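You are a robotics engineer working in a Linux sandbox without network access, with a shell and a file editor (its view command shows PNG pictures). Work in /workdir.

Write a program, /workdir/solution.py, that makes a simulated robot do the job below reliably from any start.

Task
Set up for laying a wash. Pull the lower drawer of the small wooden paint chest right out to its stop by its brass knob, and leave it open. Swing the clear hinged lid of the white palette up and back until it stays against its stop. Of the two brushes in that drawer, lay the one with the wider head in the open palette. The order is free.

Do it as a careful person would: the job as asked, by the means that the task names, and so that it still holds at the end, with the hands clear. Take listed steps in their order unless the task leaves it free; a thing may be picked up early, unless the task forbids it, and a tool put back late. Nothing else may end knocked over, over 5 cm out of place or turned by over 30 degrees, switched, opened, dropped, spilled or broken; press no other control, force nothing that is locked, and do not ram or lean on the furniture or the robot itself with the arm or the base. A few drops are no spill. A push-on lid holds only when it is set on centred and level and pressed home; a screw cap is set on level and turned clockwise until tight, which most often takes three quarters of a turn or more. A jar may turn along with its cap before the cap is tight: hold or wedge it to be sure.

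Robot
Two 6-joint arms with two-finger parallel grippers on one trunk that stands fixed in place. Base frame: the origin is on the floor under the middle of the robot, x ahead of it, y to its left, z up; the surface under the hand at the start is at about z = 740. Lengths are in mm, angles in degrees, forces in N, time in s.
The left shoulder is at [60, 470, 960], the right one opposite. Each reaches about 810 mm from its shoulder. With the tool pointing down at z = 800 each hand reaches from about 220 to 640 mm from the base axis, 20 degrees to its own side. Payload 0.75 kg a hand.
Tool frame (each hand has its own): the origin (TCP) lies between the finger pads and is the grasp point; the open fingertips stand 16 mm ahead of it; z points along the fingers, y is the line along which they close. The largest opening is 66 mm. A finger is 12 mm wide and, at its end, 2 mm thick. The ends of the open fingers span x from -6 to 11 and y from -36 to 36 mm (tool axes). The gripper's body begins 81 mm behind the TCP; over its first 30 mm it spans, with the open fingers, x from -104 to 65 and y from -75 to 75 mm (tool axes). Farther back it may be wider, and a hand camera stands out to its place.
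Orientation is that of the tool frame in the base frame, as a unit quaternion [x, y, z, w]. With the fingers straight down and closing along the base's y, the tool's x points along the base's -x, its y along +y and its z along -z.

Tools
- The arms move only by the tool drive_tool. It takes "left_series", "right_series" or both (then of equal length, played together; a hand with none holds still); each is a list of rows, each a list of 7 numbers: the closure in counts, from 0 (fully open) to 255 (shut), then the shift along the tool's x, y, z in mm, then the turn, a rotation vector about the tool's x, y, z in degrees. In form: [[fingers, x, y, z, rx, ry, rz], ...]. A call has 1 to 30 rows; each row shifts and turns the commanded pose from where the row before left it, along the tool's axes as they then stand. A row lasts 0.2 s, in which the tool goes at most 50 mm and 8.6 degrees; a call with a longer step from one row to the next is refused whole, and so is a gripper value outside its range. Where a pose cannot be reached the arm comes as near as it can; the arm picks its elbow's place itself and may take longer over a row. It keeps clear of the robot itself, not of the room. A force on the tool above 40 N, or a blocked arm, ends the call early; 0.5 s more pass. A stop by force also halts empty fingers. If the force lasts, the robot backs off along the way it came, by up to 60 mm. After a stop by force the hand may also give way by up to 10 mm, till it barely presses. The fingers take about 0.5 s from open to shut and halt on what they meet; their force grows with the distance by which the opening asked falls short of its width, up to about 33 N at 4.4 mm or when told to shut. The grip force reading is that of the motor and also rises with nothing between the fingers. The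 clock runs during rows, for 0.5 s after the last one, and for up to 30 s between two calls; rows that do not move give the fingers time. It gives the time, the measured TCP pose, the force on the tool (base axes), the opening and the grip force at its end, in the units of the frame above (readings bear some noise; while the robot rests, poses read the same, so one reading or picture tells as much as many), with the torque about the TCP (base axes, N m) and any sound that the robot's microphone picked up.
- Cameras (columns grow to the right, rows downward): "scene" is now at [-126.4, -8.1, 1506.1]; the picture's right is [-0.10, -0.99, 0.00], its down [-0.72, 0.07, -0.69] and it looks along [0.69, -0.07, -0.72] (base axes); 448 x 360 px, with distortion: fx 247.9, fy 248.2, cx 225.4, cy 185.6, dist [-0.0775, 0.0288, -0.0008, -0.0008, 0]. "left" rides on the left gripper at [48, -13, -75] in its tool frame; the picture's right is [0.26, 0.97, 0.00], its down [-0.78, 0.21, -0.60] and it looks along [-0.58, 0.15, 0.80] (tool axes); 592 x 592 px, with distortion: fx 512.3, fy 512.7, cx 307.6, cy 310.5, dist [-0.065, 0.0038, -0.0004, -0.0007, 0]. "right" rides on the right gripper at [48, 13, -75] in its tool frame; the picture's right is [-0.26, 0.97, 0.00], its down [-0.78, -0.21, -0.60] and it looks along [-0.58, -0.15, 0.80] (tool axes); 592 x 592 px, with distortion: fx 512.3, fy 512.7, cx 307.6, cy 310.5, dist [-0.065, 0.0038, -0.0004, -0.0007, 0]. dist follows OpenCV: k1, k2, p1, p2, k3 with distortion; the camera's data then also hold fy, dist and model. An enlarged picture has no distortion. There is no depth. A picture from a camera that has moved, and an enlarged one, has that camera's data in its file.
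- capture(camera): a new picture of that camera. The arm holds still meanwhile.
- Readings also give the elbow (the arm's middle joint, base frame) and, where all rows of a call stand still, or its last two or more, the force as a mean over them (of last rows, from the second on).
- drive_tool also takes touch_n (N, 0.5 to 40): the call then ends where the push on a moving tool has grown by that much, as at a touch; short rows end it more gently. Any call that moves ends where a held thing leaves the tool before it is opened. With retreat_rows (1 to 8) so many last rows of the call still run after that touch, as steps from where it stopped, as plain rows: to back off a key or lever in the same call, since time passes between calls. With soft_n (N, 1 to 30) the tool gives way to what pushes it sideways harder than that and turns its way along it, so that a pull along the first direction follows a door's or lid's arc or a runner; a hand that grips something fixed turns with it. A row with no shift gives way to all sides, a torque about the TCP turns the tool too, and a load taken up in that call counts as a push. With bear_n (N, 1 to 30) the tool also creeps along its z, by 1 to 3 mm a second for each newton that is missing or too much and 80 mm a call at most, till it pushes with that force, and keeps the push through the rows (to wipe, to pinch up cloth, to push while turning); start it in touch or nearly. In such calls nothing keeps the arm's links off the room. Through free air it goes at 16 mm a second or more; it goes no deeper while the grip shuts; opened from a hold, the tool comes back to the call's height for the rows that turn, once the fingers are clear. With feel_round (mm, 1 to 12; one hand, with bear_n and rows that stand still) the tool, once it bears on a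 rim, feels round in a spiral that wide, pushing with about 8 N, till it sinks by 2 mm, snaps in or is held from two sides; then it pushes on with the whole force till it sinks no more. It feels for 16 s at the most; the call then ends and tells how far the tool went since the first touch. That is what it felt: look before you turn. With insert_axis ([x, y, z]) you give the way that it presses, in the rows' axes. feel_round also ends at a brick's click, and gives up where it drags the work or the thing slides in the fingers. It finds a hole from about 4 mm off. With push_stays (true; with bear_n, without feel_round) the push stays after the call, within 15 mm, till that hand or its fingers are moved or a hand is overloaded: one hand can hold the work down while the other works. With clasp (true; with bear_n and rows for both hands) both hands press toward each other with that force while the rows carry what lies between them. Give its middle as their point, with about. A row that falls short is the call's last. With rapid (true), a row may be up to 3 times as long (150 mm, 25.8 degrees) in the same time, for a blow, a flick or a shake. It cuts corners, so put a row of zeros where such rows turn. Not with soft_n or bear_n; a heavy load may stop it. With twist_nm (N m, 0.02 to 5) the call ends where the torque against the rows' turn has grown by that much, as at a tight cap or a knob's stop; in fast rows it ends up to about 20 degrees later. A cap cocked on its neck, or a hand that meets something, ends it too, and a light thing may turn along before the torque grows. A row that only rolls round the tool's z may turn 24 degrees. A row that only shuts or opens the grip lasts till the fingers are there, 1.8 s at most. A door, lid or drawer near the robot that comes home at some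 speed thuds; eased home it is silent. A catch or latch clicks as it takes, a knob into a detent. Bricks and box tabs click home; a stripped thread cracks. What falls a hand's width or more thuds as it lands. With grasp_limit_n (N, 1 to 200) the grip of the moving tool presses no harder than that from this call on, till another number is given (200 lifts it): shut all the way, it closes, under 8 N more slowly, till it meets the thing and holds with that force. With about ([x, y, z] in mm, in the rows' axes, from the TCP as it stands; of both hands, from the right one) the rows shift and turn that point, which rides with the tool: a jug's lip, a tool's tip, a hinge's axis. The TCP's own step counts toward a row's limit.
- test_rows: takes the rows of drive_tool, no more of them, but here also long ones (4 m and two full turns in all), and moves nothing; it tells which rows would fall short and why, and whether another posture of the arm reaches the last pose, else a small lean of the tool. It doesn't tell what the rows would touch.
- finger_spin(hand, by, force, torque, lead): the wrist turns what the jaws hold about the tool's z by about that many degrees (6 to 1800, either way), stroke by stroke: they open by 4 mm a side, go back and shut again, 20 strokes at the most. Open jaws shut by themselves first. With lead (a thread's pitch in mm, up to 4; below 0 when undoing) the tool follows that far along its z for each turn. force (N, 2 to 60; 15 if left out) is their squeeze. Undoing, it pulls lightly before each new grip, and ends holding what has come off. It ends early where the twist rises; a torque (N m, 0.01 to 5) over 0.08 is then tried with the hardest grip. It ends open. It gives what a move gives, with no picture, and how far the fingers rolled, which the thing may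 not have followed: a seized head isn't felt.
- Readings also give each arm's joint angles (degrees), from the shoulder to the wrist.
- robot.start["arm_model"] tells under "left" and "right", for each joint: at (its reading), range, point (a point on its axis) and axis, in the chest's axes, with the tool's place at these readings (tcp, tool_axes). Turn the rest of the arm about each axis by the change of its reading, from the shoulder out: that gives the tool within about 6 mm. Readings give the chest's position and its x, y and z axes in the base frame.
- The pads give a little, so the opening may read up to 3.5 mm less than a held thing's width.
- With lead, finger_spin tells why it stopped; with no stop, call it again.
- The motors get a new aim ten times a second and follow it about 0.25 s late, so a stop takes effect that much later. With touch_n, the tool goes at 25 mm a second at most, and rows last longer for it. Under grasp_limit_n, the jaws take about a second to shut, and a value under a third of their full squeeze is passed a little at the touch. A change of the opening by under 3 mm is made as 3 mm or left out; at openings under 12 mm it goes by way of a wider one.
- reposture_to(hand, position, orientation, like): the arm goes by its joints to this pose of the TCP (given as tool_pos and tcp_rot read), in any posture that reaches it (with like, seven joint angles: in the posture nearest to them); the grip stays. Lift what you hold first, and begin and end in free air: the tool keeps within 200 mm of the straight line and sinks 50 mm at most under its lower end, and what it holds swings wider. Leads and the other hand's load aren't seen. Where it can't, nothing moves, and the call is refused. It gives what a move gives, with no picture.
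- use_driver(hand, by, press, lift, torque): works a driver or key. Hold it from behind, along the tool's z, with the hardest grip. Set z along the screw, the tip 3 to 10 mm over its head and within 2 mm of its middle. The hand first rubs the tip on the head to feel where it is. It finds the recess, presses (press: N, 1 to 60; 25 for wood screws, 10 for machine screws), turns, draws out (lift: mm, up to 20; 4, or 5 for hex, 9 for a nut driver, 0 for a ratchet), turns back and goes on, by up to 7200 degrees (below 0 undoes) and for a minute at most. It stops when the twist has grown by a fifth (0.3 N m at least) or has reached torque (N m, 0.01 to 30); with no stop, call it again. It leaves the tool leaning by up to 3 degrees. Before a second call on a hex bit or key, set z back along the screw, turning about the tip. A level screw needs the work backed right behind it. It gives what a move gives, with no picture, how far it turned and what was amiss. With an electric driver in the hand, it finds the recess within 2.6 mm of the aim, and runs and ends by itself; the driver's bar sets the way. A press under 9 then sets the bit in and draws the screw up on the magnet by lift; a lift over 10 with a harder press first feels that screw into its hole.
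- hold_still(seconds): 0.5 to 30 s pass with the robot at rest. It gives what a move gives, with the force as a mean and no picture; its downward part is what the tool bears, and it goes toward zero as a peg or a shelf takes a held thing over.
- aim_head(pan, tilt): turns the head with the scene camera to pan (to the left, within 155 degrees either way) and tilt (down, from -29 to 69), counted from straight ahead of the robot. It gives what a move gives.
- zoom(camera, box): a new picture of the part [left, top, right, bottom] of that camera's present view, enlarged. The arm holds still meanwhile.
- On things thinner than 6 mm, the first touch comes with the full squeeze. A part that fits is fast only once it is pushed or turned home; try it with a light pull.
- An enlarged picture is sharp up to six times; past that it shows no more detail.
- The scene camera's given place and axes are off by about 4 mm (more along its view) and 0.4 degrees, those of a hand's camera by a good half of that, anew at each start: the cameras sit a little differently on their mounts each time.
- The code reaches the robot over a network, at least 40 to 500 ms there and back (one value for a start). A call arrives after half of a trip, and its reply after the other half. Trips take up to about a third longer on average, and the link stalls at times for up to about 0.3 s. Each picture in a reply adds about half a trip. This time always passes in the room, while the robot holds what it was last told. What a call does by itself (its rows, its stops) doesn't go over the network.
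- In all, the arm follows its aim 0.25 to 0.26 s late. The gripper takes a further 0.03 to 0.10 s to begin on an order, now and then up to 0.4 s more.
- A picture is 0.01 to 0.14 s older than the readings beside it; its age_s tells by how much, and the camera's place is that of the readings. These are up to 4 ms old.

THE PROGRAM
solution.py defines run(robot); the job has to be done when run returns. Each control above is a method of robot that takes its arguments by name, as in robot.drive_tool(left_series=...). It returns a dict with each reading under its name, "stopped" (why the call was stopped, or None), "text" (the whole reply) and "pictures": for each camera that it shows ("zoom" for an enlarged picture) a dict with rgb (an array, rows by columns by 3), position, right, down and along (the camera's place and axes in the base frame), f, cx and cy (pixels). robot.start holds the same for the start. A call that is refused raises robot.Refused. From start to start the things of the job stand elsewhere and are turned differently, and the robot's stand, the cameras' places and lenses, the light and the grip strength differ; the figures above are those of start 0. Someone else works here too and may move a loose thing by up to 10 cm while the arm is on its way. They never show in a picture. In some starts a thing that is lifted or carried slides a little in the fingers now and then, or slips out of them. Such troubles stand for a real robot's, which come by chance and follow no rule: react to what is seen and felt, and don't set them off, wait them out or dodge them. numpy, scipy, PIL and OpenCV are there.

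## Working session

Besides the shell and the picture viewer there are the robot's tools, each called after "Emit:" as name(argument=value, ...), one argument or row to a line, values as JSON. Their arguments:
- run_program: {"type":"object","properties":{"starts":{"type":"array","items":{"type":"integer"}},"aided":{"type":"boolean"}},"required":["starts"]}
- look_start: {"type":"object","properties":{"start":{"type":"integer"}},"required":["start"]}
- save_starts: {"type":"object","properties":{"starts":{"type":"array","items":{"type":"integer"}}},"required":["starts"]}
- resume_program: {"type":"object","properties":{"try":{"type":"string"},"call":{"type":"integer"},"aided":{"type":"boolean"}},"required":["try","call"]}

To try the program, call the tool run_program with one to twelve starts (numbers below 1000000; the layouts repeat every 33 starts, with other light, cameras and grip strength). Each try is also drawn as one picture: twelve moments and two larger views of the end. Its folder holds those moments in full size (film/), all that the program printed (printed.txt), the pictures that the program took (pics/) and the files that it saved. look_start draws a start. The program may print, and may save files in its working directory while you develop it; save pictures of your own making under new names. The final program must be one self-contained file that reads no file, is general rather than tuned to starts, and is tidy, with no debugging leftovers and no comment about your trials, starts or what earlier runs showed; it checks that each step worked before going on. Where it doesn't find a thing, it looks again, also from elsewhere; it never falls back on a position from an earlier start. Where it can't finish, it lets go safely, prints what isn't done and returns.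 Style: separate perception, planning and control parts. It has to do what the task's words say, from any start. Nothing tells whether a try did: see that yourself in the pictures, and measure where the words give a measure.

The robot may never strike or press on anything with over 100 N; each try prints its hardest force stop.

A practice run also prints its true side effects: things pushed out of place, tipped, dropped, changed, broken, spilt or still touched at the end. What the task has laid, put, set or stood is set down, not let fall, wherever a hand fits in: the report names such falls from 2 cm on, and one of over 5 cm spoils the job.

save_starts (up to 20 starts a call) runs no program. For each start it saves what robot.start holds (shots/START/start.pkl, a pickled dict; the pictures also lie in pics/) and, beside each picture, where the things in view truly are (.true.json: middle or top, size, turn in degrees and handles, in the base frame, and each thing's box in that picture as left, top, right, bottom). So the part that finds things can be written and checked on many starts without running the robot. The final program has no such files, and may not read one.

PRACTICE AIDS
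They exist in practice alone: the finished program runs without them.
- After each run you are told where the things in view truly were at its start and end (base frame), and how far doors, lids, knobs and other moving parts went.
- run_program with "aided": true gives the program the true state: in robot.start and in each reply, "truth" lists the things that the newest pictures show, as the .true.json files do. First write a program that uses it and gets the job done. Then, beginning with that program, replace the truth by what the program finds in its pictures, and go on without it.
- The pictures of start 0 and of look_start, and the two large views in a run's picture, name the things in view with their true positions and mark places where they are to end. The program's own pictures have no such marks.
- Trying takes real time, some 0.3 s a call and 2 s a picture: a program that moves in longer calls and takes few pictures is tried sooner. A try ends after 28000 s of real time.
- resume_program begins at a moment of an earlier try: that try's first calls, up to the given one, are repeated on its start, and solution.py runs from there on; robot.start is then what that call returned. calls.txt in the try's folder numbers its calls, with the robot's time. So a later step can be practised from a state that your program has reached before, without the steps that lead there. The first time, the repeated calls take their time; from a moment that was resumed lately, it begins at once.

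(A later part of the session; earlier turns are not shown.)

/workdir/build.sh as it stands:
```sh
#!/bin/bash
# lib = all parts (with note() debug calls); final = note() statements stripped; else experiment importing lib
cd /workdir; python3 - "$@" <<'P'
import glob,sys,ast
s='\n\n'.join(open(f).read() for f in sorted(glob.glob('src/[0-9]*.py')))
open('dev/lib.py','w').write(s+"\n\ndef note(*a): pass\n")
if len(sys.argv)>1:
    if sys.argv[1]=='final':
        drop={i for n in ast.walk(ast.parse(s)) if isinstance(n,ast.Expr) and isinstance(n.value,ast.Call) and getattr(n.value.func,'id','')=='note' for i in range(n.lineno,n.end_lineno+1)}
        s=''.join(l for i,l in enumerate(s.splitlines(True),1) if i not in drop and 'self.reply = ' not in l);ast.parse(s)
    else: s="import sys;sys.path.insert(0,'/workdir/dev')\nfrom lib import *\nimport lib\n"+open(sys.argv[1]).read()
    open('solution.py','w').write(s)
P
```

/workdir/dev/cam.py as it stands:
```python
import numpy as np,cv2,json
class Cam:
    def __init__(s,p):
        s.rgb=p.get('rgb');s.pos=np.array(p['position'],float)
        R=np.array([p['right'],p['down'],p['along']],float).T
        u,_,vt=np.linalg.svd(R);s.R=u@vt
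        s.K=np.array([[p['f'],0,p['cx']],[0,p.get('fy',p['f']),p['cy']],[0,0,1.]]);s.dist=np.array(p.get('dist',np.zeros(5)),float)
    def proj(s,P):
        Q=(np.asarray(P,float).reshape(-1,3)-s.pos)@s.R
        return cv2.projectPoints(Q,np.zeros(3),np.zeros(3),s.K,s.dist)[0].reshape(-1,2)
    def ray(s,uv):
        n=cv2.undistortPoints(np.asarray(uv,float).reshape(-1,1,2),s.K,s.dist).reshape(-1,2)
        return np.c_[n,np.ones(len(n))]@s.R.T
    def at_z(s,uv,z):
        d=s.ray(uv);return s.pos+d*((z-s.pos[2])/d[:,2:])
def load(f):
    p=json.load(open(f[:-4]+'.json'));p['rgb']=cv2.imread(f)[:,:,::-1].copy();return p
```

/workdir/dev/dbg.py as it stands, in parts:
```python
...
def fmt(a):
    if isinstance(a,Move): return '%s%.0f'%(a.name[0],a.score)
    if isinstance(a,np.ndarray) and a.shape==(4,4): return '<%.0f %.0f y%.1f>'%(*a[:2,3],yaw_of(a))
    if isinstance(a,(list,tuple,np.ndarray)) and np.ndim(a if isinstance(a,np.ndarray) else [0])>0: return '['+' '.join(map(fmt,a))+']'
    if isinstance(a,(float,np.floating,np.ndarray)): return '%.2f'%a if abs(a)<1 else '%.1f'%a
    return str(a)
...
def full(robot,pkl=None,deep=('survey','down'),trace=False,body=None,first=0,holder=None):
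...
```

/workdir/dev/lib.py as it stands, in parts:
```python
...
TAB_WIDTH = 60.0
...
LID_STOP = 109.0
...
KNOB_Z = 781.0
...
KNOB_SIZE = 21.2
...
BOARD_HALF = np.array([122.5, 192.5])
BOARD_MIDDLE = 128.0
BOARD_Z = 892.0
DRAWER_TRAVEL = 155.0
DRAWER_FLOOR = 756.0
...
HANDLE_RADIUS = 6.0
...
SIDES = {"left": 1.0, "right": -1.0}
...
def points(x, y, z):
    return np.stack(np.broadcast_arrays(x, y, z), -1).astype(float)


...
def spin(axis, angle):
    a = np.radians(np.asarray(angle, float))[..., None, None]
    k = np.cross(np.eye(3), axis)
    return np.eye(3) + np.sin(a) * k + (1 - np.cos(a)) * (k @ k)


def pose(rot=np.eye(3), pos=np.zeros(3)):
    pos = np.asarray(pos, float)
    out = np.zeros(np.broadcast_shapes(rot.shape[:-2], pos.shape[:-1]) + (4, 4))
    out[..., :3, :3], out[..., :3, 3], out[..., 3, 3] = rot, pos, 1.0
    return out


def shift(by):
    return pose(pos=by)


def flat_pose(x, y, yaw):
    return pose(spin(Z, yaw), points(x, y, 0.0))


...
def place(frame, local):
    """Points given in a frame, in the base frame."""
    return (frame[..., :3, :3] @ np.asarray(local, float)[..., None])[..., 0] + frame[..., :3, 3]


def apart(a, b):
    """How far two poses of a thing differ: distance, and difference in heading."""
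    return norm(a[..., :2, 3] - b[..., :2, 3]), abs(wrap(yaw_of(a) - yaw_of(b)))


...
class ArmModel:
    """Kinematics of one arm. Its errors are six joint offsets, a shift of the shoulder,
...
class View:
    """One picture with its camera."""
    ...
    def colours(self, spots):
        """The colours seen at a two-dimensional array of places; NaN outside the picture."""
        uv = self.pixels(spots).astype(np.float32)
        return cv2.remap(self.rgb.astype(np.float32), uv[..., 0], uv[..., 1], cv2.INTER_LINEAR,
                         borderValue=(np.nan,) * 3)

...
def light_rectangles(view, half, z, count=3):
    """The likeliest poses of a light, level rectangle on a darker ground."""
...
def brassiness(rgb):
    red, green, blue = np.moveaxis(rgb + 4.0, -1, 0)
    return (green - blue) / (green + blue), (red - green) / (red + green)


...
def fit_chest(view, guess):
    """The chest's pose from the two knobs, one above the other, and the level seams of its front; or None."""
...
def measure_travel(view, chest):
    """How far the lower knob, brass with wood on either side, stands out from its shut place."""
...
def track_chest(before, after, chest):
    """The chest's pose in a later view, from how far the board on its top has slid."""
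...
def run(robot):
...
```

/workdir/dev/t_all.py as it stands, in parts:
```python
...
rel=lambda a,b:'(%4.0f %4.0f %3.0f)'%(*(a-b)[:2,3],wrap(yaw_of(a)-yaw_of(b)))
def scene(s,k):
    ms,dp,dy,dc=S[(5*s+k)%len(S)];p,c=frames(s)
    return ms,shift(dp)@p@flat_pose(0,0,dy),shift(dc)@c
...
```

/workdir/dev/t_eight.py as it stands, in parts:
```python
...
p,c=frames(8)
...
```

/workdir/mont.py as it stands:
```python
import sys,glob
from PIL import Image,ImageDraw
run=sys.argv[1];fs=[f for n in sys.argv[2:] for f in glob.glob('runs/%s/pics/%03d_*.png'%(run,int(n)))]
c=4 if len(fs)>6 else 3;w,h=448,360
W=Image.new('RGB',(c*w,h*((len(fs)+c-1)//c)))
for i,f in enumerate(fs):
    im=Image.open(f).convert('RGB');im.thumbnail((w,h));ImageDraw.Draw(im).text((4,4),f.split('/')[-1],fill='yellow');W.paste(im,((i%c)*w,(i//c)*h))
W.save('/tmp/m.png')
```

View /tmp/m166.png

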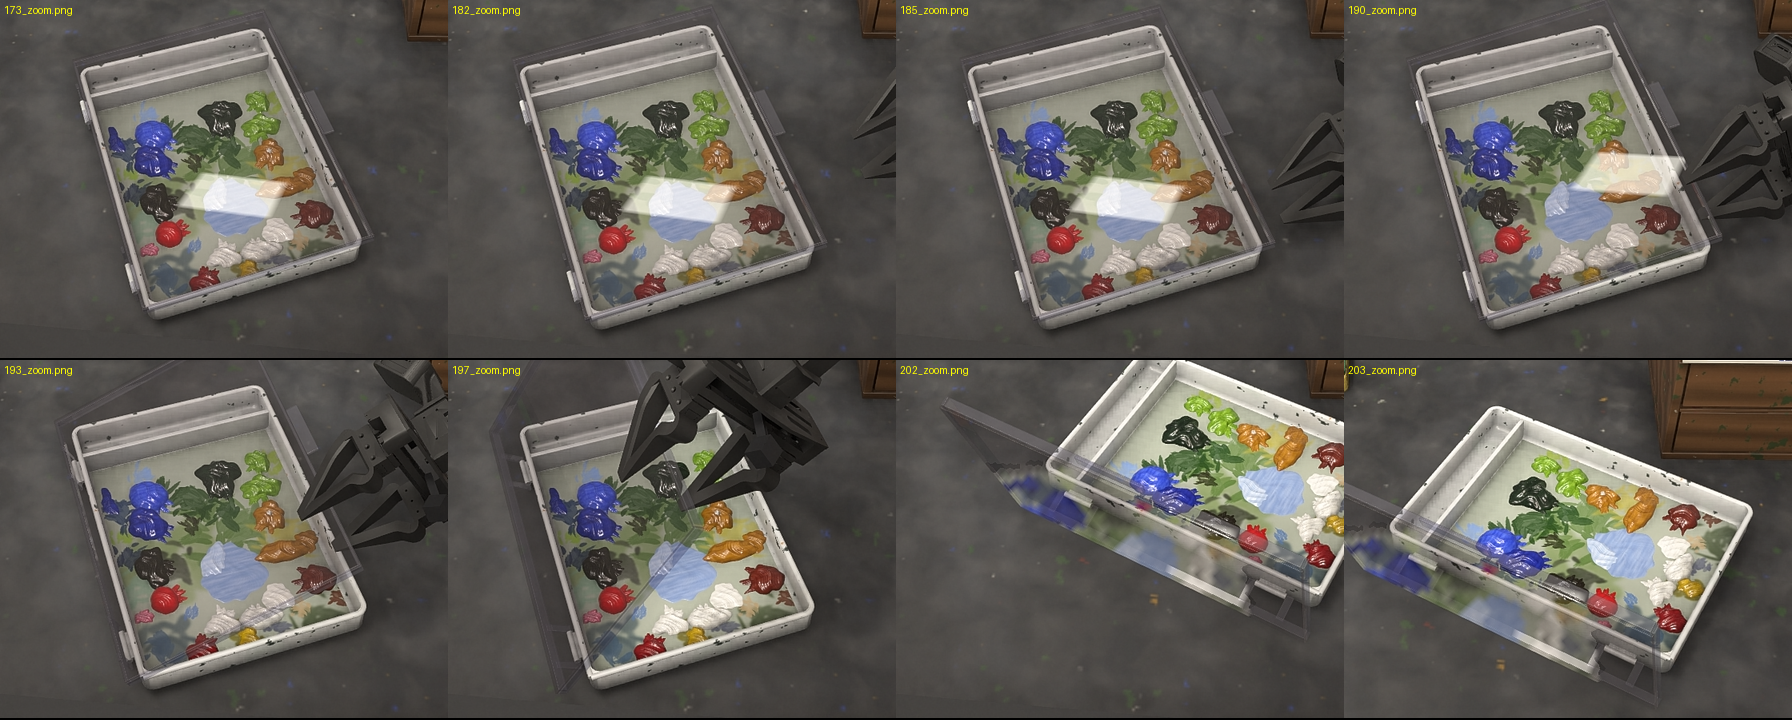

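View /tmp/m.png

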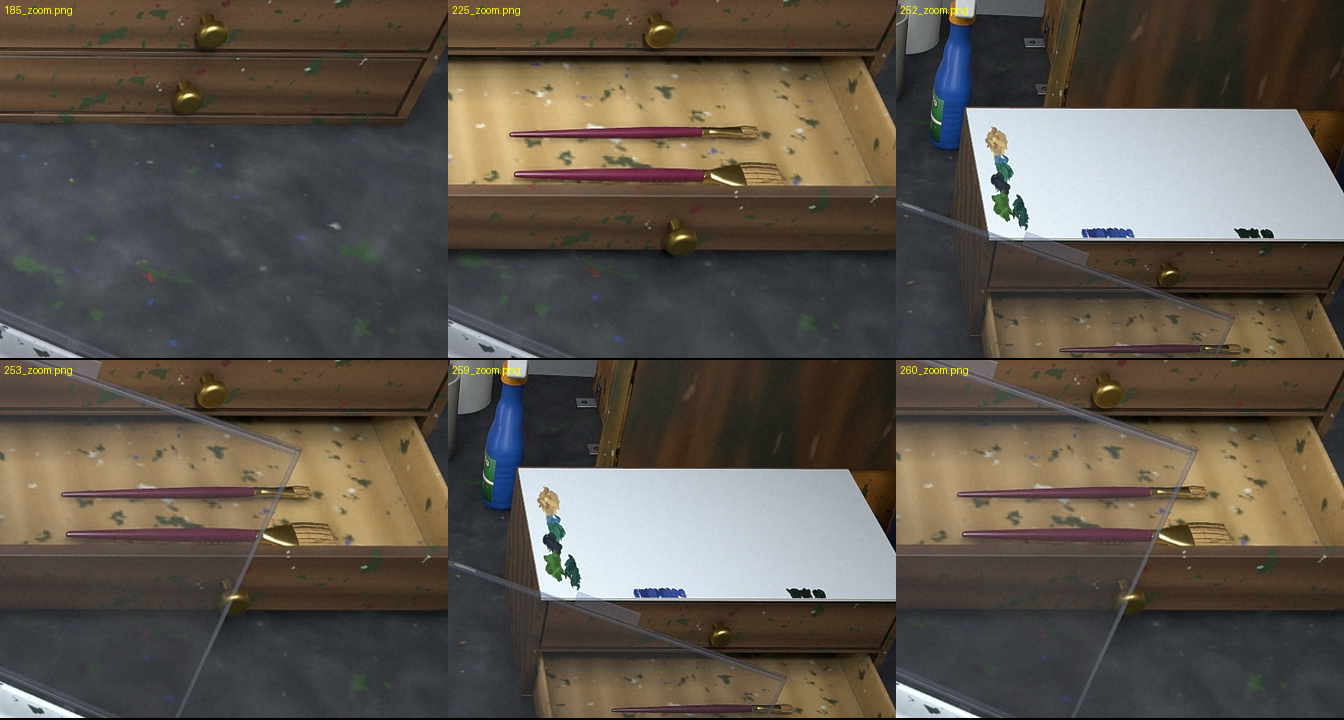

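```bash
cd /workdir; sed -n 200,420p src/1_perception.py; cat dev/e_run.py; cat dev/layouts.py | head -50
```

```text
    if match is None:
        return None
    known, seen = (spots[:, 0] + 1j * spots[:, 1] for spots in (match[0], view.position + match[1]))
    turn = np.vdot(known - known.mean(), seen - seen.mean())
    middle = seen.mean() - known.mean() * turn / abs(turn)
    return flat_pose(middle.real, middle.imag, np.angle(turn, deg=True))


def is_tipped(reference, view, palette):
    """Whether the paints on its floor show the tray to be tipped up about its rear edge."""
    def misses(x):
        frame = palette @ flat_pose(*x[:3]) @ turned_about(points(-TRAY_HALF[0], 0, TABLE_Z), spin(Y, -x[3]))
        return np.cross(unit(match[1]), place(frame, match[0]) - view.position).ravel()

    match = match_paint(reference, view, palette)
    tilt = least_squares(misses, np.zeros(4), loss="soft_l1", f_scale=0.3).x[3] if match else 0.0
    note("tilt" if tilt > 0.3 or not match else "confirm level", tilt)
    return tilt > 1.5


# ---- the arms' own errors ----

def fit_arm(name, looks, reference, palette):
    """An arm's true kinematics, from (joints, view) pairs in which its camera sees the tray.
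    Also gives the share of the rim marks that the result explains."""
    spread = np.array([1.5, 0.5, 0.5, 3, 3, 3, 5, 5, 1, 1.5, 1.5, 1.5, 0.2, 0.2, 0.2])
    joints = np.array([q for q, _ in looks])
    read = ArmModel(name).tool(joints)

    def as_seen(errors):
        model = ArmModel(name, errors)
        return read @ np.linalg.inv(model.tool(joints) @ model.mount) @ palette

    def solve(misses, errors, scale):
        def cost(errors):
            m = np.concatenate(misses(as_seen(errors))) / scale
            return np.r_[0.5 * np.sign(m) * np.sqrt(np.log1p(m * m)), errors / spread]
        return least_squares(cost, errors, x_scale=spread, max_nfev=40).x

    def paint_misses(frames):
        return [(at_height(place(np.linalg.inv(f), view.position), m[1] @ f[:3, :3], TABLE_Z + 6) - m[0]).ravel()
                for f, (_, view), m in zip(frames, looks, matches) if m]

    matches = [match_paint(reference, view, palette) for _, view in looks]
    if sum(m is not None for m in matches) < 3:
        return ArmModel(name), 0.0
    errors = solve(paint_misses, np.zeros(15), 15.0)
    for search in (6, 3):
        marks = [mark_rim(view, f, search) for (_, view), f in zip(looks, as_seen(errors))]
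        errors = solve(lambda frames: list(map(rim_misses, marks, frames)), errors, search / 6)
    misses = np.concatenate(list(map(rim_misses, marks, as_seen(errors))))
    return ArmModel(name, errors), (abs(misses) < 0.8).mean()


# ---- the chest ----

def brassiness(rgb):
    red, green, blue = np.moveaxis(rgb + 4.0, -1, 0)
    return (green - blue) / (green + blue), (red - green) / (red + green)


def brass_blobs(rgb):
    yellow, red = brassiness(cv2.GaussianBlur(np.nan_to_num(rgb), (0, 0), 1.0))
    return ndimage.gaussian_filter(yellow - red, 5.0) - ndimage.gaussian_filter(yellow - red, 12.0)


def fit_chest(view, guess):
    """The chest's pose from the two knobs, one above the other, and the level seams of its front; or None."""
    ys, zs = np.arange(-170, 170.1, 1.0), np.arange(TABLE_Z - 10, BOARD_Z - 20, 1.0)

    def front(frame, depth):
        return np.nan_to_num(view.colours(place(frame, points(depth, ys, zs[:, None]))))

    def seams(frame):
        return (np.diff(np.log(front(frame, CHEST_FRONT) + 15).mean(1), axis=0) ** 2).sum()

    chest = guess
    for _ in range(2):
        blobs = brass_blobs(front(chest, 0.0))
        gap = int(UPPER_KNOB_Z - KNOB_Z)
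        pairs = np.minimum(blobs[:-gap], blobs[gap:])
        i, j = np.unravel_index(pairs.argmax(), pairs.shape)
        if pairs[i, j] < 0.03:
            return None
        knob = at_height(view.position, place(chest, [0, ys[j], zs[i]]) - view.position, KNOB_Z)
        chest = max(flat_pose(knob[0], knob[1], yaw_of(chest) + np.arange(-6, 6.1, 0.25)), key=seams)
    return chest


def measure_travel(view, chest):
    """How far the lower knob, brass with wood on either side, stands out from its shut place."""
    travels, ys = np.arange(-30, DRAWER_TRAVEL + 35), np.arange(-36, 37.0)
    rgb = np.nan_to_num(view.colours(place(chest, points(-travels[:, None], ys, KNOB_Z))))
    yellow, red = (ndimage.gaussian_filter(shade, 4.0) for shade in brassiness(cv2.GaussianBlur(rgb, (0, 0), 1.0)))
    brass = yellow - red
    in_wood = np.minimum(red[:, :-48], red[:, 48:]) > 0.06
    knob = (brass[:, 24:-24] - np.maximum(brass[:, :-48], brass[:, 48:])) * in_wood
    note("travel", knob.max(), np.sort(knob.max(1))[-45])
    return travels[knob.max(1).argmax()]


def find_knob(view, expected):
    """The middle of the brass knob that a hand camera sees near an expected place, or None."""
    yellow, _ = brassiness(cv2.GaussianBlur(view.rgb.astype(np.float32), (0, 0), 1.2))
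    across = unit(np.cross(Z, expected - view.position))
    knobs = []
    for level in np.arange(0.2, 0.4, 0.02):
        mask = cv2.morphologyEx((yellow > level).astype(np.uint8), cv2.MORPH_OPEN, np.ones((5, 5)))
        for contour in cv2.findContours(mask, cv2.RETR_EXTERNAL, cv2.CHAIN_APPROX_NONE)[0]:
            hull = cv2.convexHull(contour)
            m = cv2.moments(hull)
            if m["m00"] > max(900, 0.7 * np.pi * cv2.minEnclosingCircle(hull)[1] ** 2):
                sight = view.rays(np.array([m["m10"], m["m01"]]) / m["m00"])
                knobs.append(view.position + sight * KNOB_SIZE / np.ptp(view.rays(hull[:, 0]) @ across))
    knobs = [knob for knob in knobs if norm(knob - expected) < 18]
    return np.median(knobs, 0) if knobs else None


def track_chest(before, after, chest):
    """The chest's pose in a later view, from how far the board on its top has slid."""
    margin = 60
    xs, ys = (np.arange(-half - margin - 8, half + margin + 8) for half in BOARD_HALF)
    spots = place(chest, points(BOARD_MIDDLE + xs[:, None], ys[ys > -2 * margin], BOARD_Z))
    old, new = (np.nan_to_num(view.colours(spots)) for view in (before, after))
    y, x = cv2.minMaxLoc(cv2.matchTemplate(new, old[margin:-margin, margin:-margin], cv2.TM_CCOEFF_NORMED))[3]
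    return chest @ flat_pose(x - margin, y - margin, 0)


# ---- the brushes ----

Brush = namedtuple("Brush", "frame width")


def maroon_at(view, frame, xs, ys):
    yellow, red = brassiness(view.colours(place(frame, points(xs[:, None], ys, 0))))
    return red - yellow


def ferrule(view, frame):
    """How much brass there is beyond the handle's end at +x, and how wide it is where the bristles begin."""
    xs, ys = HANDLE_HALF + np.arange(6.0, 31), np.arange(-24, 25.0)
    yellow = np.nan_to_num(brassiness(view.colours(place(frame, points(xs[:, None], ys, 0))))[0])
    brass = ndimage.gaussian_filter(yellow, 1.0) - max(np.median(yellow[:, :6]), np.median(yellow[:, -6:]))
    level = brass[:, abs(ys) < 4].mean()
    return level, np.percentile((brass > abs(level) / 2).sum(1), 85)


def fit_brush(view, line):
    """The brush whose handle lies along this frame's x. The handle is thickest near the brass ferrule."""
    xs = np.arange(-140, 141.0)
    seen = maroon_at(view, line, xs, np.arange(-10, 10.1, 0.5))
    maroon, in_picture = np.nan_to_num(seen), ~np.isnan(seen).any(1)
    thickness = (maroon > np.percentile(maroon.max(1), 90) * 0.4).sum(1) + 0.01

    def likeness(x, end):
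        shape = np.interp(end * (xs - x), *HANDLE_SHAPE, left=0, right=0) * in_picture + 0.01
        brass, _ = ferrule(view, line @ flat_pose(x, 0, 90 - 90 * end))
        return unit(shape) @ unit(thickness) + 0.3 * np.clip(brass, 0, 0.08)

    x, end = max(itertools.product(np.arange(-50, 51, 2), (1, -1)), key=lambda option: likeness(*option))
    frame = line @ flat_pose(x, 0, 90 - 90 * end)
    return Brush(frame, ferrule(view, frame)[1])


def sight_handle(view, brush, station):
    """How far to the side of its expected place a hand camera sees this station of the handle; or None."""
    xs, ys = np.arange(-HANDLE_HALF, BRUSH_END), np.arange(-22, 22.1, 0.5)
    maroon = ndimage.gaussian_filter(np.nan_to_num(maroon_at(view, brush, xs, ys)), (2, 5))
    ridge = maroon[:, 20:-20] - np.maximum(maroon[:, :-40], maroon[:, 40:])
    here, beyond = (ridge[abs(xs - x) < 15].mean(0) for x in (station, HANDLE_HALF + 35))
    note("sight", here.max(), beyond[here.argmax()])
    return ys[20:-20][here.argmax()] if here.max() > max(0.12, 2 * beyond[here.argmax()]) else None


def is_wide(brush):
    return 0.57 < brush.width / WIDE_HEAD < 1.35


def is_new(frame, brushes):
    """Whether a handle here is another than those of these brushes."""
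    return all((abs(place(np.linalg.inv(brush.frame), frame[:3, 3]))[:2] > [120, 12]).any() for brush in brushes)


def find_brushes(view, plane, radius):
    """The brushes in a frame's x-y plane, known by their maroon handles; the widest head comes first."""
    step = 2.0
    ticks = np.arange(-radius, radius + 1, step)
    found = []
    for yaw in np.arange(0, 180, 2.0):
        frame = plane @ flat_pose(0, 0, yaw)
        seen = maroon_at(view, frame, ticks, ticks)
        maroon = cv2.GaussianBlur(np.nan_to_num(seen), (0, 0), 1.2)
        ridge = maroon - np.maximum(np.roll(maroon, 5, 1), np.roll(maroon, -5, 1))
        evidence = np.where(np.isnan(seen), 0.25, np.tanh(np.maximum(ridge, 0) / 0.15))
        score = ndimage.uniform_filter(evidence, (int(2 * HANDLE_HALF / step) + 1, 3))
        for i, j in np.argwhere((score > 0.55) & (score == ndimage.maximum_filter(score, (61, 9)))):
            found.append((score[i, j], frame @ flat_pose(ticks[i], ticks[j], 0)))
    brushes = []
    for _, line in sorted(found, key=lambda item: -item[0]):
        if is_new(line, brushes):
            brushes.append(fit_brush(view, line))
    return sorted(brushes, key=lambda brush: -brush.width)


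def sight_grip(view, tool, grip):
    """A hand's pose on the brush that it holds, which may have slid and turned between the pads; or None."""
    held = tool @ np.linalg.inv(grip)
    along, normal = held[:3, 0], tool[:3, 1]
    plane = pose(np.column_stack([along, np.cross(normal, along), normal]), held[:3, 3])
    for brush in find_brushes(view, plane, 140):
        pinch = place(np.linalg.inv(brush.frame) @ tool, (TIP - HANDLE_RADIUS) * Z)
        if abs(pinch[0]) < HANDLE_HALF and abs(pinch[1]) < 15 and brush.frame[:3, 0] @ along > -0.2:
            return np.linalg.inv(brush.frame @ np.linalg.inv(plane) @ held) @ tool
    return None
from dbg import *
def run(robot): full(robot)
import json,glob,cv2
from kin import *
def truth(s):
    tr={}
    for f in glob.glob('/workdir/shots/%d/pics/*.true.json'%s):
        j=json.load(open(f));j=j if isinstance(j,list) else j.get('things',j)
        tr.update({t['name']:t for t in j})
    return tr
def frames(s):
    tr=truth(s);p=tr['palette'];d=tr['lower paint drawer'];k=np.array(d['handles'][0]);v=np.array(d['centre'])-k
    return pose(rz(np.radians(p['yaw'])),[*p['centre'][:2],0]),pose(rz(np.arctan2(v[1],v[0])),[*k[:2],0])
if __name__=='__main__':
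    ims=[]
    for s in range(35):
        im=np.full((230,280,3),255,np.uint8)
        if s<33:
            P,C=frames(s)
            def box(F,x0,x1,y0,y1,col):
                p=np.array([[x0,y0,0,1],[x1,y0,0,1],[x1,y1,0,1],[x0,y1,0,1]])@F.T
                cv2.polylines(im,[np.c_[140-p[:,1]/4,245-p[:,0]/4].round().astype(np.int32)],True,col)
            box(np.eye(4),0,176,-600,600,(0,0,0));box(P,-107,107,-156,156,(255,0,0));box(P,107,127,-30,30,(255,0,0));box(P,-222,-134,-161,161,(0,170,0))
            box(C,19,262,-195,195,(0,80,160));box(C,-136,19,-183,183,(0,0,255));box(C,-163,-136,-10,10,(0,0,255))
            cv2.putText(im,str(s),(5,20),0,.6,(0,0,0))
        ims.append(im)
    cv2.imwrite('v/a.png',np.vstack([np.hstack(ims[i:i+5]) for i in range(0,35,5)]))
```

```bash
cd /workdir && cat dev/dbg.py; ls dev; cat runs/080_start165/pics/253_zoom.json | head -40; cat dev/t_trav*.py 2>/dev/null | head -60; df -h /workdir | tail -1; nproc
```

```text
from lib import *
np.set_printoptions(suppress=True,precision=1,linewidth=200)
def truth(robot,cam='scene'): return {t['name']:t for t in robot.capture(camera=cam)['truth']}
def pal(robot,cam='scene'):
    t=truth(robot,cam);p=t.get('palette',{});return '%s y%s t%s lid %s'%([int(v) for v in p.get('centre',[])],p.get('yaw'),p.get('tilt'),t.get('palette lid',{}).get('now'))
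def setup(robot):
    j=Job(robot);j.park();j.eyes.turn(5,52);j.palette=j.find_palette();j.chest=j.find_chest()
    print('cal',[round(j.calibrate(n),2) for n in SIDES]);j.palette=j.find_palette()
    return j
import pickle
def save(j,name='state'): pickle.dump((j.models,j.palette,j.chest,j.lid_angle,j.travel,getattr(j,'home',None)),open(name+'.pkl','wb'))
def restore(robot,f):
    if 'scene' not in robot.start.get('pictures',{}): robot.start['pictures']=robot.capture(camera='scene')['pictures']
    if 'left_tool_pos' not in robot.start: robot.start.update({k:v for k,v in robot.hold_still(seconds=.5).items() if k!='pictures'})
    j=Job(robot);ms,j.palette,j.chest,j.lid_angle,j.travel,j.home=pickle.load(open('/workdir/'+f,'rb'))
    for n in ms: j.arms[n].model=ms[n]
    return j
import lib
def fmt(a):
    if isinstance(a,Move): return '%s%.0f'%(a.name[0],a.score)
    if isinstance(a,np.ndarray) and a.shape==(4,4): return '<%.0f %.0f y%.1f>'%(*a[:2,3],yaw_of(a))
    if isinstance(a,(list,tuple,np.ndarray)) and np.ndim(a if isinstance(a,np.ndarray) else [0])>0: return '['+' '.join(map(fmt,a))+']'
    if isinstance(a,(float,np.floating,np.ndarray)): return '%.2f'%a if abs(a)<1 else '%.1f'%a
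    return str(a)
def state(robot):
    r=robot.capture(camera='scene');t={x['name']:x for x in r.get('truth',[])};p=t.get('palette',{})
    return 'T[%s y%s t%s lid %s dr %s]'%(' '.join('%.0f'%v for v in p.get('centre',[])),p.get('yaw'),p.get('tilt'),t.get('palette lid',{}).get('now'),t.get('lower paint drawer',{}).get('now'))
def notes(robot,deep=(),out=None):
    def note(tag,*a):
        if tag=='miss' and max(a[:-1])<a[-1]+8: return
        print(tag,*map(fmt,a),state(robot) if tag in deep else '',flush=True,file=out)
    lib.note=note;return note
import traceback
def full(robot,pkl=None,deep=('survey','down'),trace=False,body=None,first=0,holder=None):
    out=open('notes.txt','w');jobs=[];cnt=[first]
    if pkl:
        if 'scene' not in robot.start.get('pictures',{}): robot.start['pictures']=robot.capture(camera='scene')['pictures']
        if 'left_tool_pos' not in robot.start: robot.start.update({k:v for k,v in robot.hold_still(seconds=.5).items() if k!='pictures'})
    init=Job.__init__
    def i2(self,r):
        init(self,r);jobs.append(self)
        if pkl:
            d,ms=pickle.load(open('/workdir/runs/'+pkl,'rb'));vars(self).update(d)
            for n in ms:
                if ms[n].offsets.any(): self.arms[n].model=ms[n]
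            if holder: self.holder=self.arms[holder];self.holder.opening=0
    Job.__init__=i2
    class R:
        def __getattr__(s,k):
            v=getattr(robot,k)
            if k in('start','Refused'): return v
            cnt[0]+=1;return v
    n0=notes(R(),(*deep,'f') if 'truth' in robot.start else (),out)
    def note(tag,*a):
        if tag=='TROUBLE': a=(str(a[0])[:70],'<'+' '.join(f.name for f in traceback.extract_tb(a[0].__traceback__)[1:])+'>')
        n0(tag,*a,*(['#%d'%cnt[0]] if tag in('survey','TROUBLE') else []))
        if tag=='survey':
            j=jobs[0];pickle.dump(({k:v for k,v in vars(j).items() if k not in('motion','arms','eyes','holder')},j.models),open('job%d.pkl'%cnt[0],'wb'))
    lib.note=note
    if trace:
        f0=Motion.follow
        def f1(m,paths,pace,push=None):
            try: f0(m,paths,pace,push)
            finally: note('f',*[x for n,p in paths.items() for x in (n[0],np.round(m.miss(n,np.atleast_2d(p)[-1])).astype(int).tolist(),'q',np.round(m.arms[n].joints).astype(int).tolist(),'F',np.round(m.reply[n+'_contact_force']).astype(int).tolist())],[f.name+str(f.lineno) for f in traceback.extract_stack() if f.filename.endswith('lib.py') and f.name not in('run','arrive')][-2:])
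        Motion.follow=f1
    if body: body(Job(R()),note)
    else: lib.run(R())
__pycache__
cam.py
ctl.py
dbg.py
dims.py
e_all.py
e_b.py
e_drag.py
e_fast.py
e_ho.py
e_ho2.py
e_lever.py
e_mu.py
e_pad.py
e_pry.json
e_pry.py
e_res.py
e_run.py
e_run2.py
e_t.py
e_wedge.py
e_wedge2.py
errm.py
fitfr.py
kin.py
knob.py
layouts.py
lib.py
models.pkl
pairs.pkl
pairs.py
pryb.py
rim.py
rim2.py
t_all.py
t_b2.py
t_b3.py
t_br.py
t_carry.py
t_dist.py
t_dr.py
t_e.py
t_eight.py
t_f.py
t_fk.py
t_ho.py
t_mc.py
t_nu.py
t_off.py
t_per.py
t_pick.py
t_pick2.py
t_plan.py
t_r.py
t_room.py
t_six.py
t_sw.py
t_tab.py
t_tight.py
t_tilt.py
t_tr.py
t_viv.py
t_x.py
tape.py
twist1.py
{"position": [-131.3, 6.7, 1498.6], "right": [0.0883, -0.9961, 0.0], "down": [-0.7842, -0.0695, -0.6166], "along": [0.6142, 0.0544, -0.7873], "f": 1345.4, "cx": -284.4, "cy": 358.9, "age_s": 0.034}/dev/vda        252G  9.3G   72G  12% /
2
```

```bash
cd /workdir && grep -h "^brush 756" runs/07[01]_*/notes.txt | head -30 | cut -c1-120; grep -h "^survey" runs/071_start12[5-7]/notes.txt | tail -3; cat > dev/t_job.py <<'P'
# offline run of the whole Job with ideal motion and perception: finds planning failures
from lib import *
import lib,sys,os,time,traceback,pickle
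from t_all import scene,rel
START={'left':np.array([0.1,-3.8,89,-0.1,95.5,0.2]),'right':np.array([28.2,0.5,83,0,97.1,28.1])}
class FArm:
    def __init__(s,n):
        s.name=n;s.nominal=s.model=ArmModel(n);s.joints=START[n];s.width=s.opening=66.
    tool=property(lambda s:s.model.tool(s.joints))
class FMotion:
    def __init__(s,robot): s.arms={n:FArm(n) for n in SIDES}
    def follow(s,paths,*a,**k):
        for n,p in paths.items(): s.arms[n].joints=np.atleast_2d(p)[-1]+W.rng.normal(size=6)*.1
    arrive=follow
    def rest(s,n): pass
    def miss(s,n,g): return np.zeros(3)
    def jaws(s,n,o):
        a=s.arms[n];a.opening=o;f=sys._getframe(1).f_code.co_name
        a.width=min(o,66) if o else {'drag':TAB_WIDTH,'take_knob':KNOB_SIZE}.get(f,9.)
        return a.width
class FEyes:
    def __init__(s,r): s.wide=s;s.position=np.array([-131.,7,1499])
    def __getattr__(s,k): return lambda *a,**k:None
class W: pass
lib.Motion,lib.Eyes=FMotion,FEyes
lib.is_tipped=lambda *a:W.job.used<W.need
lib.find_knob=lambda v,e:e+W.rng.normal(size=3)*2
lib.sight_handle=lambda *a:W.rng.normal()*2
lib.sight_grip=lambda *a:None
lib.measure_travel=lambda *a:W.job.travel
lib.is_unveiled=lambda *a:W.job.lid_angle==LID_STOP
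lib.fit_arm=lambda n,*a:(W.ms[n],1)
lib.paint_features=lib.vividness=lambda *a:1
jit=lambda p,d,y:shift([*W.rng.normal(size=2)*d,0])@p@flat_pose(0,0,W.rng.normal()*y)
J0=Job
class J(J0):
    def __init__(s,r): J0.__init__(s,r);W.job=s
    def find_palette(s): return W.p
    def find_chest(s): return W.c
    def follow_chest(s):
        if s.travel>150 and sys._getframe(1).f_code.co_name=='draw_to_stop': W.c=W.c@shift(-2*X)
        s.chest=W.c
    def confirm_palette(s,w=5): return np.zeros(3) if w<30 else W.rng.normal(size=3)*[4,4,0]
    def find_brush(s): return W.b if W.b is not None else W.c@W.b0
    def shove(s,g): W.log.append('shove');J0.shove(s,g);W.p=jit(g,2,.6)
    def pry(s):
        W.log.append('pry');s.used=s.pry_force;J0.pry(s);W.p=jit(W.p,4,1.5)
    def swing(s): W.log.append('swing');J0.swing(s);W.p=jit(W.p,2,1)
    def pull(s): W.log.append('pull');J0.pull(s)
    def hand_over(s): W.log.append('over');J0.hand_over(s)
    def set_down(s,m): W.b=s.holder.model.tool(m.joints[3])@np.linalg.inv(s.grip);J0.set_down(s,m)
lib.Job=J;lib.MOST_TROUBLES=2
def note(t,*a):
    if t=='TROUBLE':
        W.log.append('TROUBLE[%s <%s>]'%(a[0],' '.join(f.name for f in traceback.extract_tb(a[0].__traceback__)[2:] if 'lib' in f.filename)))
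lib.note=note;lib.print=lambda *a:W.log.append(a[0]) if a[0]!='Trouble:' else 0
pt=lib.plan_transit
def pt2(*a):
    t=time.time()
    try: return pt(*a)
    except Trouble: pickle.dump(a,open('/tmp/transit_%d_%d.pkl'%W.key,'wb'));raise
    finally: W.slow=max(W.slow,time.time()-t)
lib.plan_transit=pt2
class Rob: Refused=KeyError
def one(a):
    W.key=a;W.rng=r=np.random.default_rng(a[0]*100+a[1]);W.ms,W.p,W.c=scene(*a);home=W.p;W.log=[];W.b=None;W.slow=0
    W.need=r.choice([20,20,20,28,36])
    W.b0=pose(spin(Z,r.choice([90,-90])+r.uniform(-5,5)),[r.uniform(-82,-45),r.uniform(-45,45),DRAWER_FLOOR+HANDLE_RADIUS])
    t=time.time();lib.run(Rob)
    return '%2d/%d %s %s %.0fs transit%.1f'%(*a,rel(W.p,home),' '.join(W.log),time.time()-t,W.slow)+(' DISPLACED' if apart(W.p,home)[0]>50 or apart(W.p,home)[1]>30 else '')
if __name__=='__main__':
    from multiprocessing import Pool
    K=int(os.environ.get("K",2));K0=int(os.environ.get("K0",0))
    for r in Pool(2).imap(one,[(s,k) for s in [int(a) for a in sys.argv[1:]] or [i for i in range(33) if i not in(6,8)] for k in range(K0,K0+K)]): print(r,flush=True)
P
cd dev && time K=4 python3 t_job.py 0 1 2>&1 | cut -c1-260
```

```text
brush 756.0 [<549 -275 y-86.0> 29.4] [<599 -281 y-84.0> 10.0] 
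brush 756.0 [<599 -281 y-84.0> 12.0] 
brush 756.0 [<608 -284 y-84.0> 12.0] 
brush 756.0 [<607 -280 y-84.0> 9.0] 
brush 756.0 [<599 -281 y-84.0> 11.4] 
brush 756.0 [<608 -284 y-84.0> 12.4] 
brush 756.0 [<607 -280 y-84.0> 8.0] 
brush 756.0 [<599 -281 y-84.0> 11.0] 
brush 756.0 [<608 -284 y-84.0> 11.0] 
brush 756.0 [<607 -280 y-84.0> 9.0] 
brush 756.0 [<599 -281 y-84.0> 13.0] 
brush 756.0 [<608 -284 y-84.0> 12.0] 
brush 756.0 [<608 -282 y-84.0> 9.0] 
brush 756.0 [<599 -281 y-84.0> 12.4] 
brush 756.0 [<608 -284 y-84.0> 12.0] 
brush 756.0 [<608 -282 y-84.0> 9.0] 
brush 756.0 [<599 -281 y-84.0> 12.4] 
brush 756.0 [<608 -282 y-84.0> 12.0] 
brush 756.0 [<606 -281 y-86.0> 12.0] 
brush 756.0 [<599 -281 y-84.0> 12.0] 
brush 756.0 [<608 -284 y-84.0> 12.0] 
brush 756.0 [<607 -280 y-84.0> 9.0] 
brush 756.0 [<599 -281 y-84.0> 12.0] 
brush 756.0 [<608 -284 y-84.0> 12.0] 
brush 756.0 [<608 -282 y-84.0> 9.0] 
brush 756.0 [<599 -281 y-84.0> 12.0] 
brush 756.0 [<608 -284 y-84.0> 11.4] 
brush 756.0 [<607 -280 y-84.0> 9.0] 
brush 756.0 [<599 -281 y-84.0> 12.0] 
brush 756.0 [<608 -284 y-84.0> 12.0] 
survey <423 191 y-172.6> <673 -197 y5.0> 109.0 0.00 #240 
survey <423 191 y-172.6> <671 -198 y5.0> 109.0 153.0 #282 
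survey <423 191 y-172.6> <671 -198 y5.0> 109.0 152.0 #340 
 0/0 ( -39   20 -17) shove pry pry pry pull swing Done. 8s transit0.3
 0/1 ( -38   16 -14) shove pry pull swing Done. 5s transit0.3
 0/2 ( -40   23 -22) shove pry pry pry pull swing Done. 9s transit0.3
 0/3 ( -38   12 -17) shove pry pry pry shove pull swing Done. 10s transit0.5
 1/0 (  14    4   1) pry pry shove swing pull over Done. 25s transit0.1
 1/1 (   8    5  -4) pry shove pull swing over Done. 29s transit0.0
 1/2 (  -2    2  -0) pry swing pull Done. 3s transit0.1
 1/3 (  16    1   2) pry shove swing pull over Done. 20s transit0.0
real	1m2.618s
user	1m38.333s
sys	0m10.618s
```

```bash
cd /workdir; cd dev && (OMP_NUM_THREADS=1 OPENBLAS_NUM_THREADS=1 K=5 python3 t_job.py > /tmp/job1.txt 2>&1 &) ; cat t_tr.py; cat t_dr.py | head -30; ls ../runs | grep -c start; ls ../runs/073_start136/
```

```text
from dbg import *
from cam import load
import glob
lib.note=lambda *a:print(*map(fmt,a),end=' | ')
for d,n,z in (('044_start11',245,284),('044_start3',354,394),('044_start3',294,332),('044_start11',208,244)):
    try: c=pickle.load(open('/workdir/runs/%s/job%d.pkl'%(d,n),'rb'))[0]['chest'];print(measure_travel(View(load('/workdir/runs/%s/pics/%d_zoom.png'%(d,z))),c))
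    except Exception as e: print(e)
from t_all import *
np.set_printoptions(suppress=True,precision=0,linewidth=200)
for f in ('076_start139/job91','076_start108/job87','076_start149/job83'):
    d,ms=pickle.load(open('/workdir/runs/%s.pkl'%f,'rb'));p=d['palette'];g=shift([30,0,0])@p@flat_pose(0,0,15)
    m=max((plan_drag(mo,blend(p,g,4),furniture(d['chest'],0)) for mo in ms.values()),key=score_of)
    print(f,m.name);print(m.joints[1:6]);t=np.linalg.inv(p)@ms[m.name].tool(m.joints[2]);print((t[:3,:3]*100).T.ravel(),t[:3,3]);print(carried(t,finger_points(66)[:,:4:2].reshape(-1,3)).ravel())
250
calls.txt
film
film.png
pics
printed.txt
solution.py
```

```bash
cd /workdir/dev && cat > t_tr2.py <<'P'
from dbg import *
from cam import load
V=lambda n,k='zoom':View(load('/workdir/runs/080_start165/pics/%03d_%s.png'%(n,k)))
lib.note=lambda *a:print(*map(fmt,a),end=' | ')
b=light_rectangles(V(182,'scene'),BOARD_HALF,BOARD_Z)[0]
c=fit_chest(V(183),b@shift(-BOARD_MIDDLE*X));print(fmt(c))
print(measure_travel(V(185),c))
seq=[184,203,207,209,211,213,215,224]
for a,b in zip(seq,seq[1:]): c=track_chest(V(a),V(b),c);print(b,fmt(c))
print(measure_travel(V(225),c))
c=track_chest(V(224),V(252),c);print(fmt(c),measure_travel(V(253),c))
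pickle.dump(c,open('/tmp/c165.pkl','wb'))
P
python3 t_tr2.py
```

```text
<725 -295 y4.3>
travel 0.23 0.05 | -3.0
203 <725 -295 y4.3>
207 <725 -295 y4.3>
209 <725 -295 y4.3>
211 <725 -295 y4.3>
213 <724 -295 y4.3>
215 <721 -296 y4.3>
224 <720 -296 y4.3>
travel 0.22 0.03 | 153.0
travel 0.02 0.00 | <720 -296 y4.3> 115.0
```

```bash
cd /workdir/dev; cat /tmp/job1.txt | cut -c1-220 | grep -v "^.\{20\}[a-z ]*Done\. [0-9]*s transit[0-9.]*$"; wc -l /tmp/job1.txt; grep -h "^travel" ../runs/0[5-7]*/notes.txt | awk '{print $2}' | sort -n | uniq -c | tr '\n' ';'; cat > t_tr3.py <<'P'
from dbg import *
from cam import load
V=lambda n,k='zoom':View(load('/workdir/runs/080_start165/pics/%03d_%s.png'%(n,k)))
chest=pickle.load(open('/tmp/c165.pkl','rb'))
np.set_printoptions(precision=2)
for n in (225,253):
    view=V(n)
    travels, ys = np.arange(-30, DRAWER_TRAVEL + 35), np.arange(-36, 37.0)
    rgb = np.nan_to_num(view.colours(place(chest, points(-travels[:, None], ys, KNOB_Z))))
    yellow, red = (ndimage.gaussian_filter(shade, 4.0) for shade in brassiness(cv2.GaussianBlur(rgb, (0, 0), 1.0)))
    for t in (30,60,90,115,153,185): print(n,t,red[t+30,::12],(yellow-red)[t+30,::12])
P
python3 t_tr3.py
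```

```text
24 /tmp/job1.txt
      1 0.20;     24 0.21;    185 0.22;    412 0.23;    207 0.24;     50 0.25;     20 0.26;      6 0.27;225 30 [0.3  0.31 0.31 0.29 0.26 0.23 0.18] [-0.36 -0.39 -0.38 -0.34 -0.28 -0.23 -0.19]
225 60 [0.08 0.08 0.08 0.09 0.07 0.05 0.06] [0.12 0.1  0.11 0.12 0.1  0.12 0.12]
225 90 [0.15 0.2  0.21 0.22 0.23 0.21 0.2 ] [ 0.03 -0.12 -0.15 -0.16 -0.18 -0.16 -0.14]
225 115 [0.13 0.17 0.14 0.13 0.13 0.14 0.17] [ 0.03 -0.04  0.01  0.03  0.03  0.01 -0.05]
225 153 [0.12 0.1  0.07 0.08 0.11 0.08 0.11] [0.02 0.03 0.15 0.27 0.11 0.05 0.03]
225 185 [-0.02 -0.02 -0.02 -0.02 -0.03 -0.03 -0.03] [-0.   -0.01 -0.01 -0.01 -0.01 -0.01 -0.01]
253 30 [0.2  0.2  0.19 0.18 0.16 0.15 0.13] [-0.22 -0.22 -0.21 -0.19 -0.16 -0.13 -0.11]
253 60 [0.09 0.08 0.08 0.09 0.07 0.05 0.06] [0.06 0.07 0.07 0.07 0.07 0.07 0.07]
253 90 [0.08 0.11 0.11 0.11 0.12 0.12 0.11] [-0.02 -0.08 -0.08 -0.09 -0.1  -0.09 -0.08]
253 115 [0.13 0.13 0.07 0.06 0.06 0.07 0.08] [ 0.02 -0.04 -0.03 -0.02 -0.02 -0.03 -0.05]
253 153 [0.11 0.1  0.07 0.05 0.04 0.04 0.05] [ 0.02  0.03  0.15  0.14  0.   -0.01 -0.02]
253 185 [-0.02 -0.02 -0.02 -0.02 -0.03 -0.02 -0.01] [-0.   -0.   -0.01 -0.01 -0.01 -0.02 -0.01]
```

```bash
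cd /workdir && cp -r dev /tmp/dev_frozen && cat > dev/e_run.py <<'P'
from dbg import *
pt=lib.plan_transit;cnt=[0]
def pt2(*a):
    try: return pt(*a)
    except Trouble: cnt[0]+=1;pickle.dump(a,open('transit%d.pkl'%cnt[0],'wb'));raise
lib.plan_transit=pt2
def run(robot): full(robot)
P
./build.sh dev/e_run.py
```

```text
(no output)
```

Emit:
run_program(
  starts=[166],
)

```text
start 166: the program ran to its end; ended at 817 s after 264 calls; force stops 0; side effects: none; picture: runs/081_start166/film.png
truly, at the start (base frame, mm): lower paint drawer middle [735.0, -290.0, 769.0], slid to 0.0 (shut 0.0, open 155.0); palette lid middle [421.0, 101.0, 784.0], turned to -0.0 degrees (shut 0.0, open 109.0); palette middle [419.0, 103.0, 756.0], turned -55.0 degrees
truly, at the end (base frame, mm): lower paint drawer middle [578.0, -304.0, 769.0], slid to 154.9 (shut 0.0, open 155.0); palette lid middle [337.0, 261.0, 853.0], turned to 109.0 degrees (shut 0.0, open 109.0); wide wash brush middle [421.0, 102.0, 753.0], turned -104.0 degrees; palette middle [434.0, 110.0, 756.0], turned -57.0 degrees
truly, parts that move: lower paint drawer slides from 0 (shut) to 155 (open) mm: 0 at the start, 0 to 155 on the way, 154.9 at the end; palette lid turns from 0 (shut) to 109 (open) degrees: -0 at the start, -0 to 109 on the way, 109 at the end; upper paint drawer slides from 0 (shut) to 155 (open) mm: 0 at the start, 0 to 0 on the way, 0 at the end
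Done.
```

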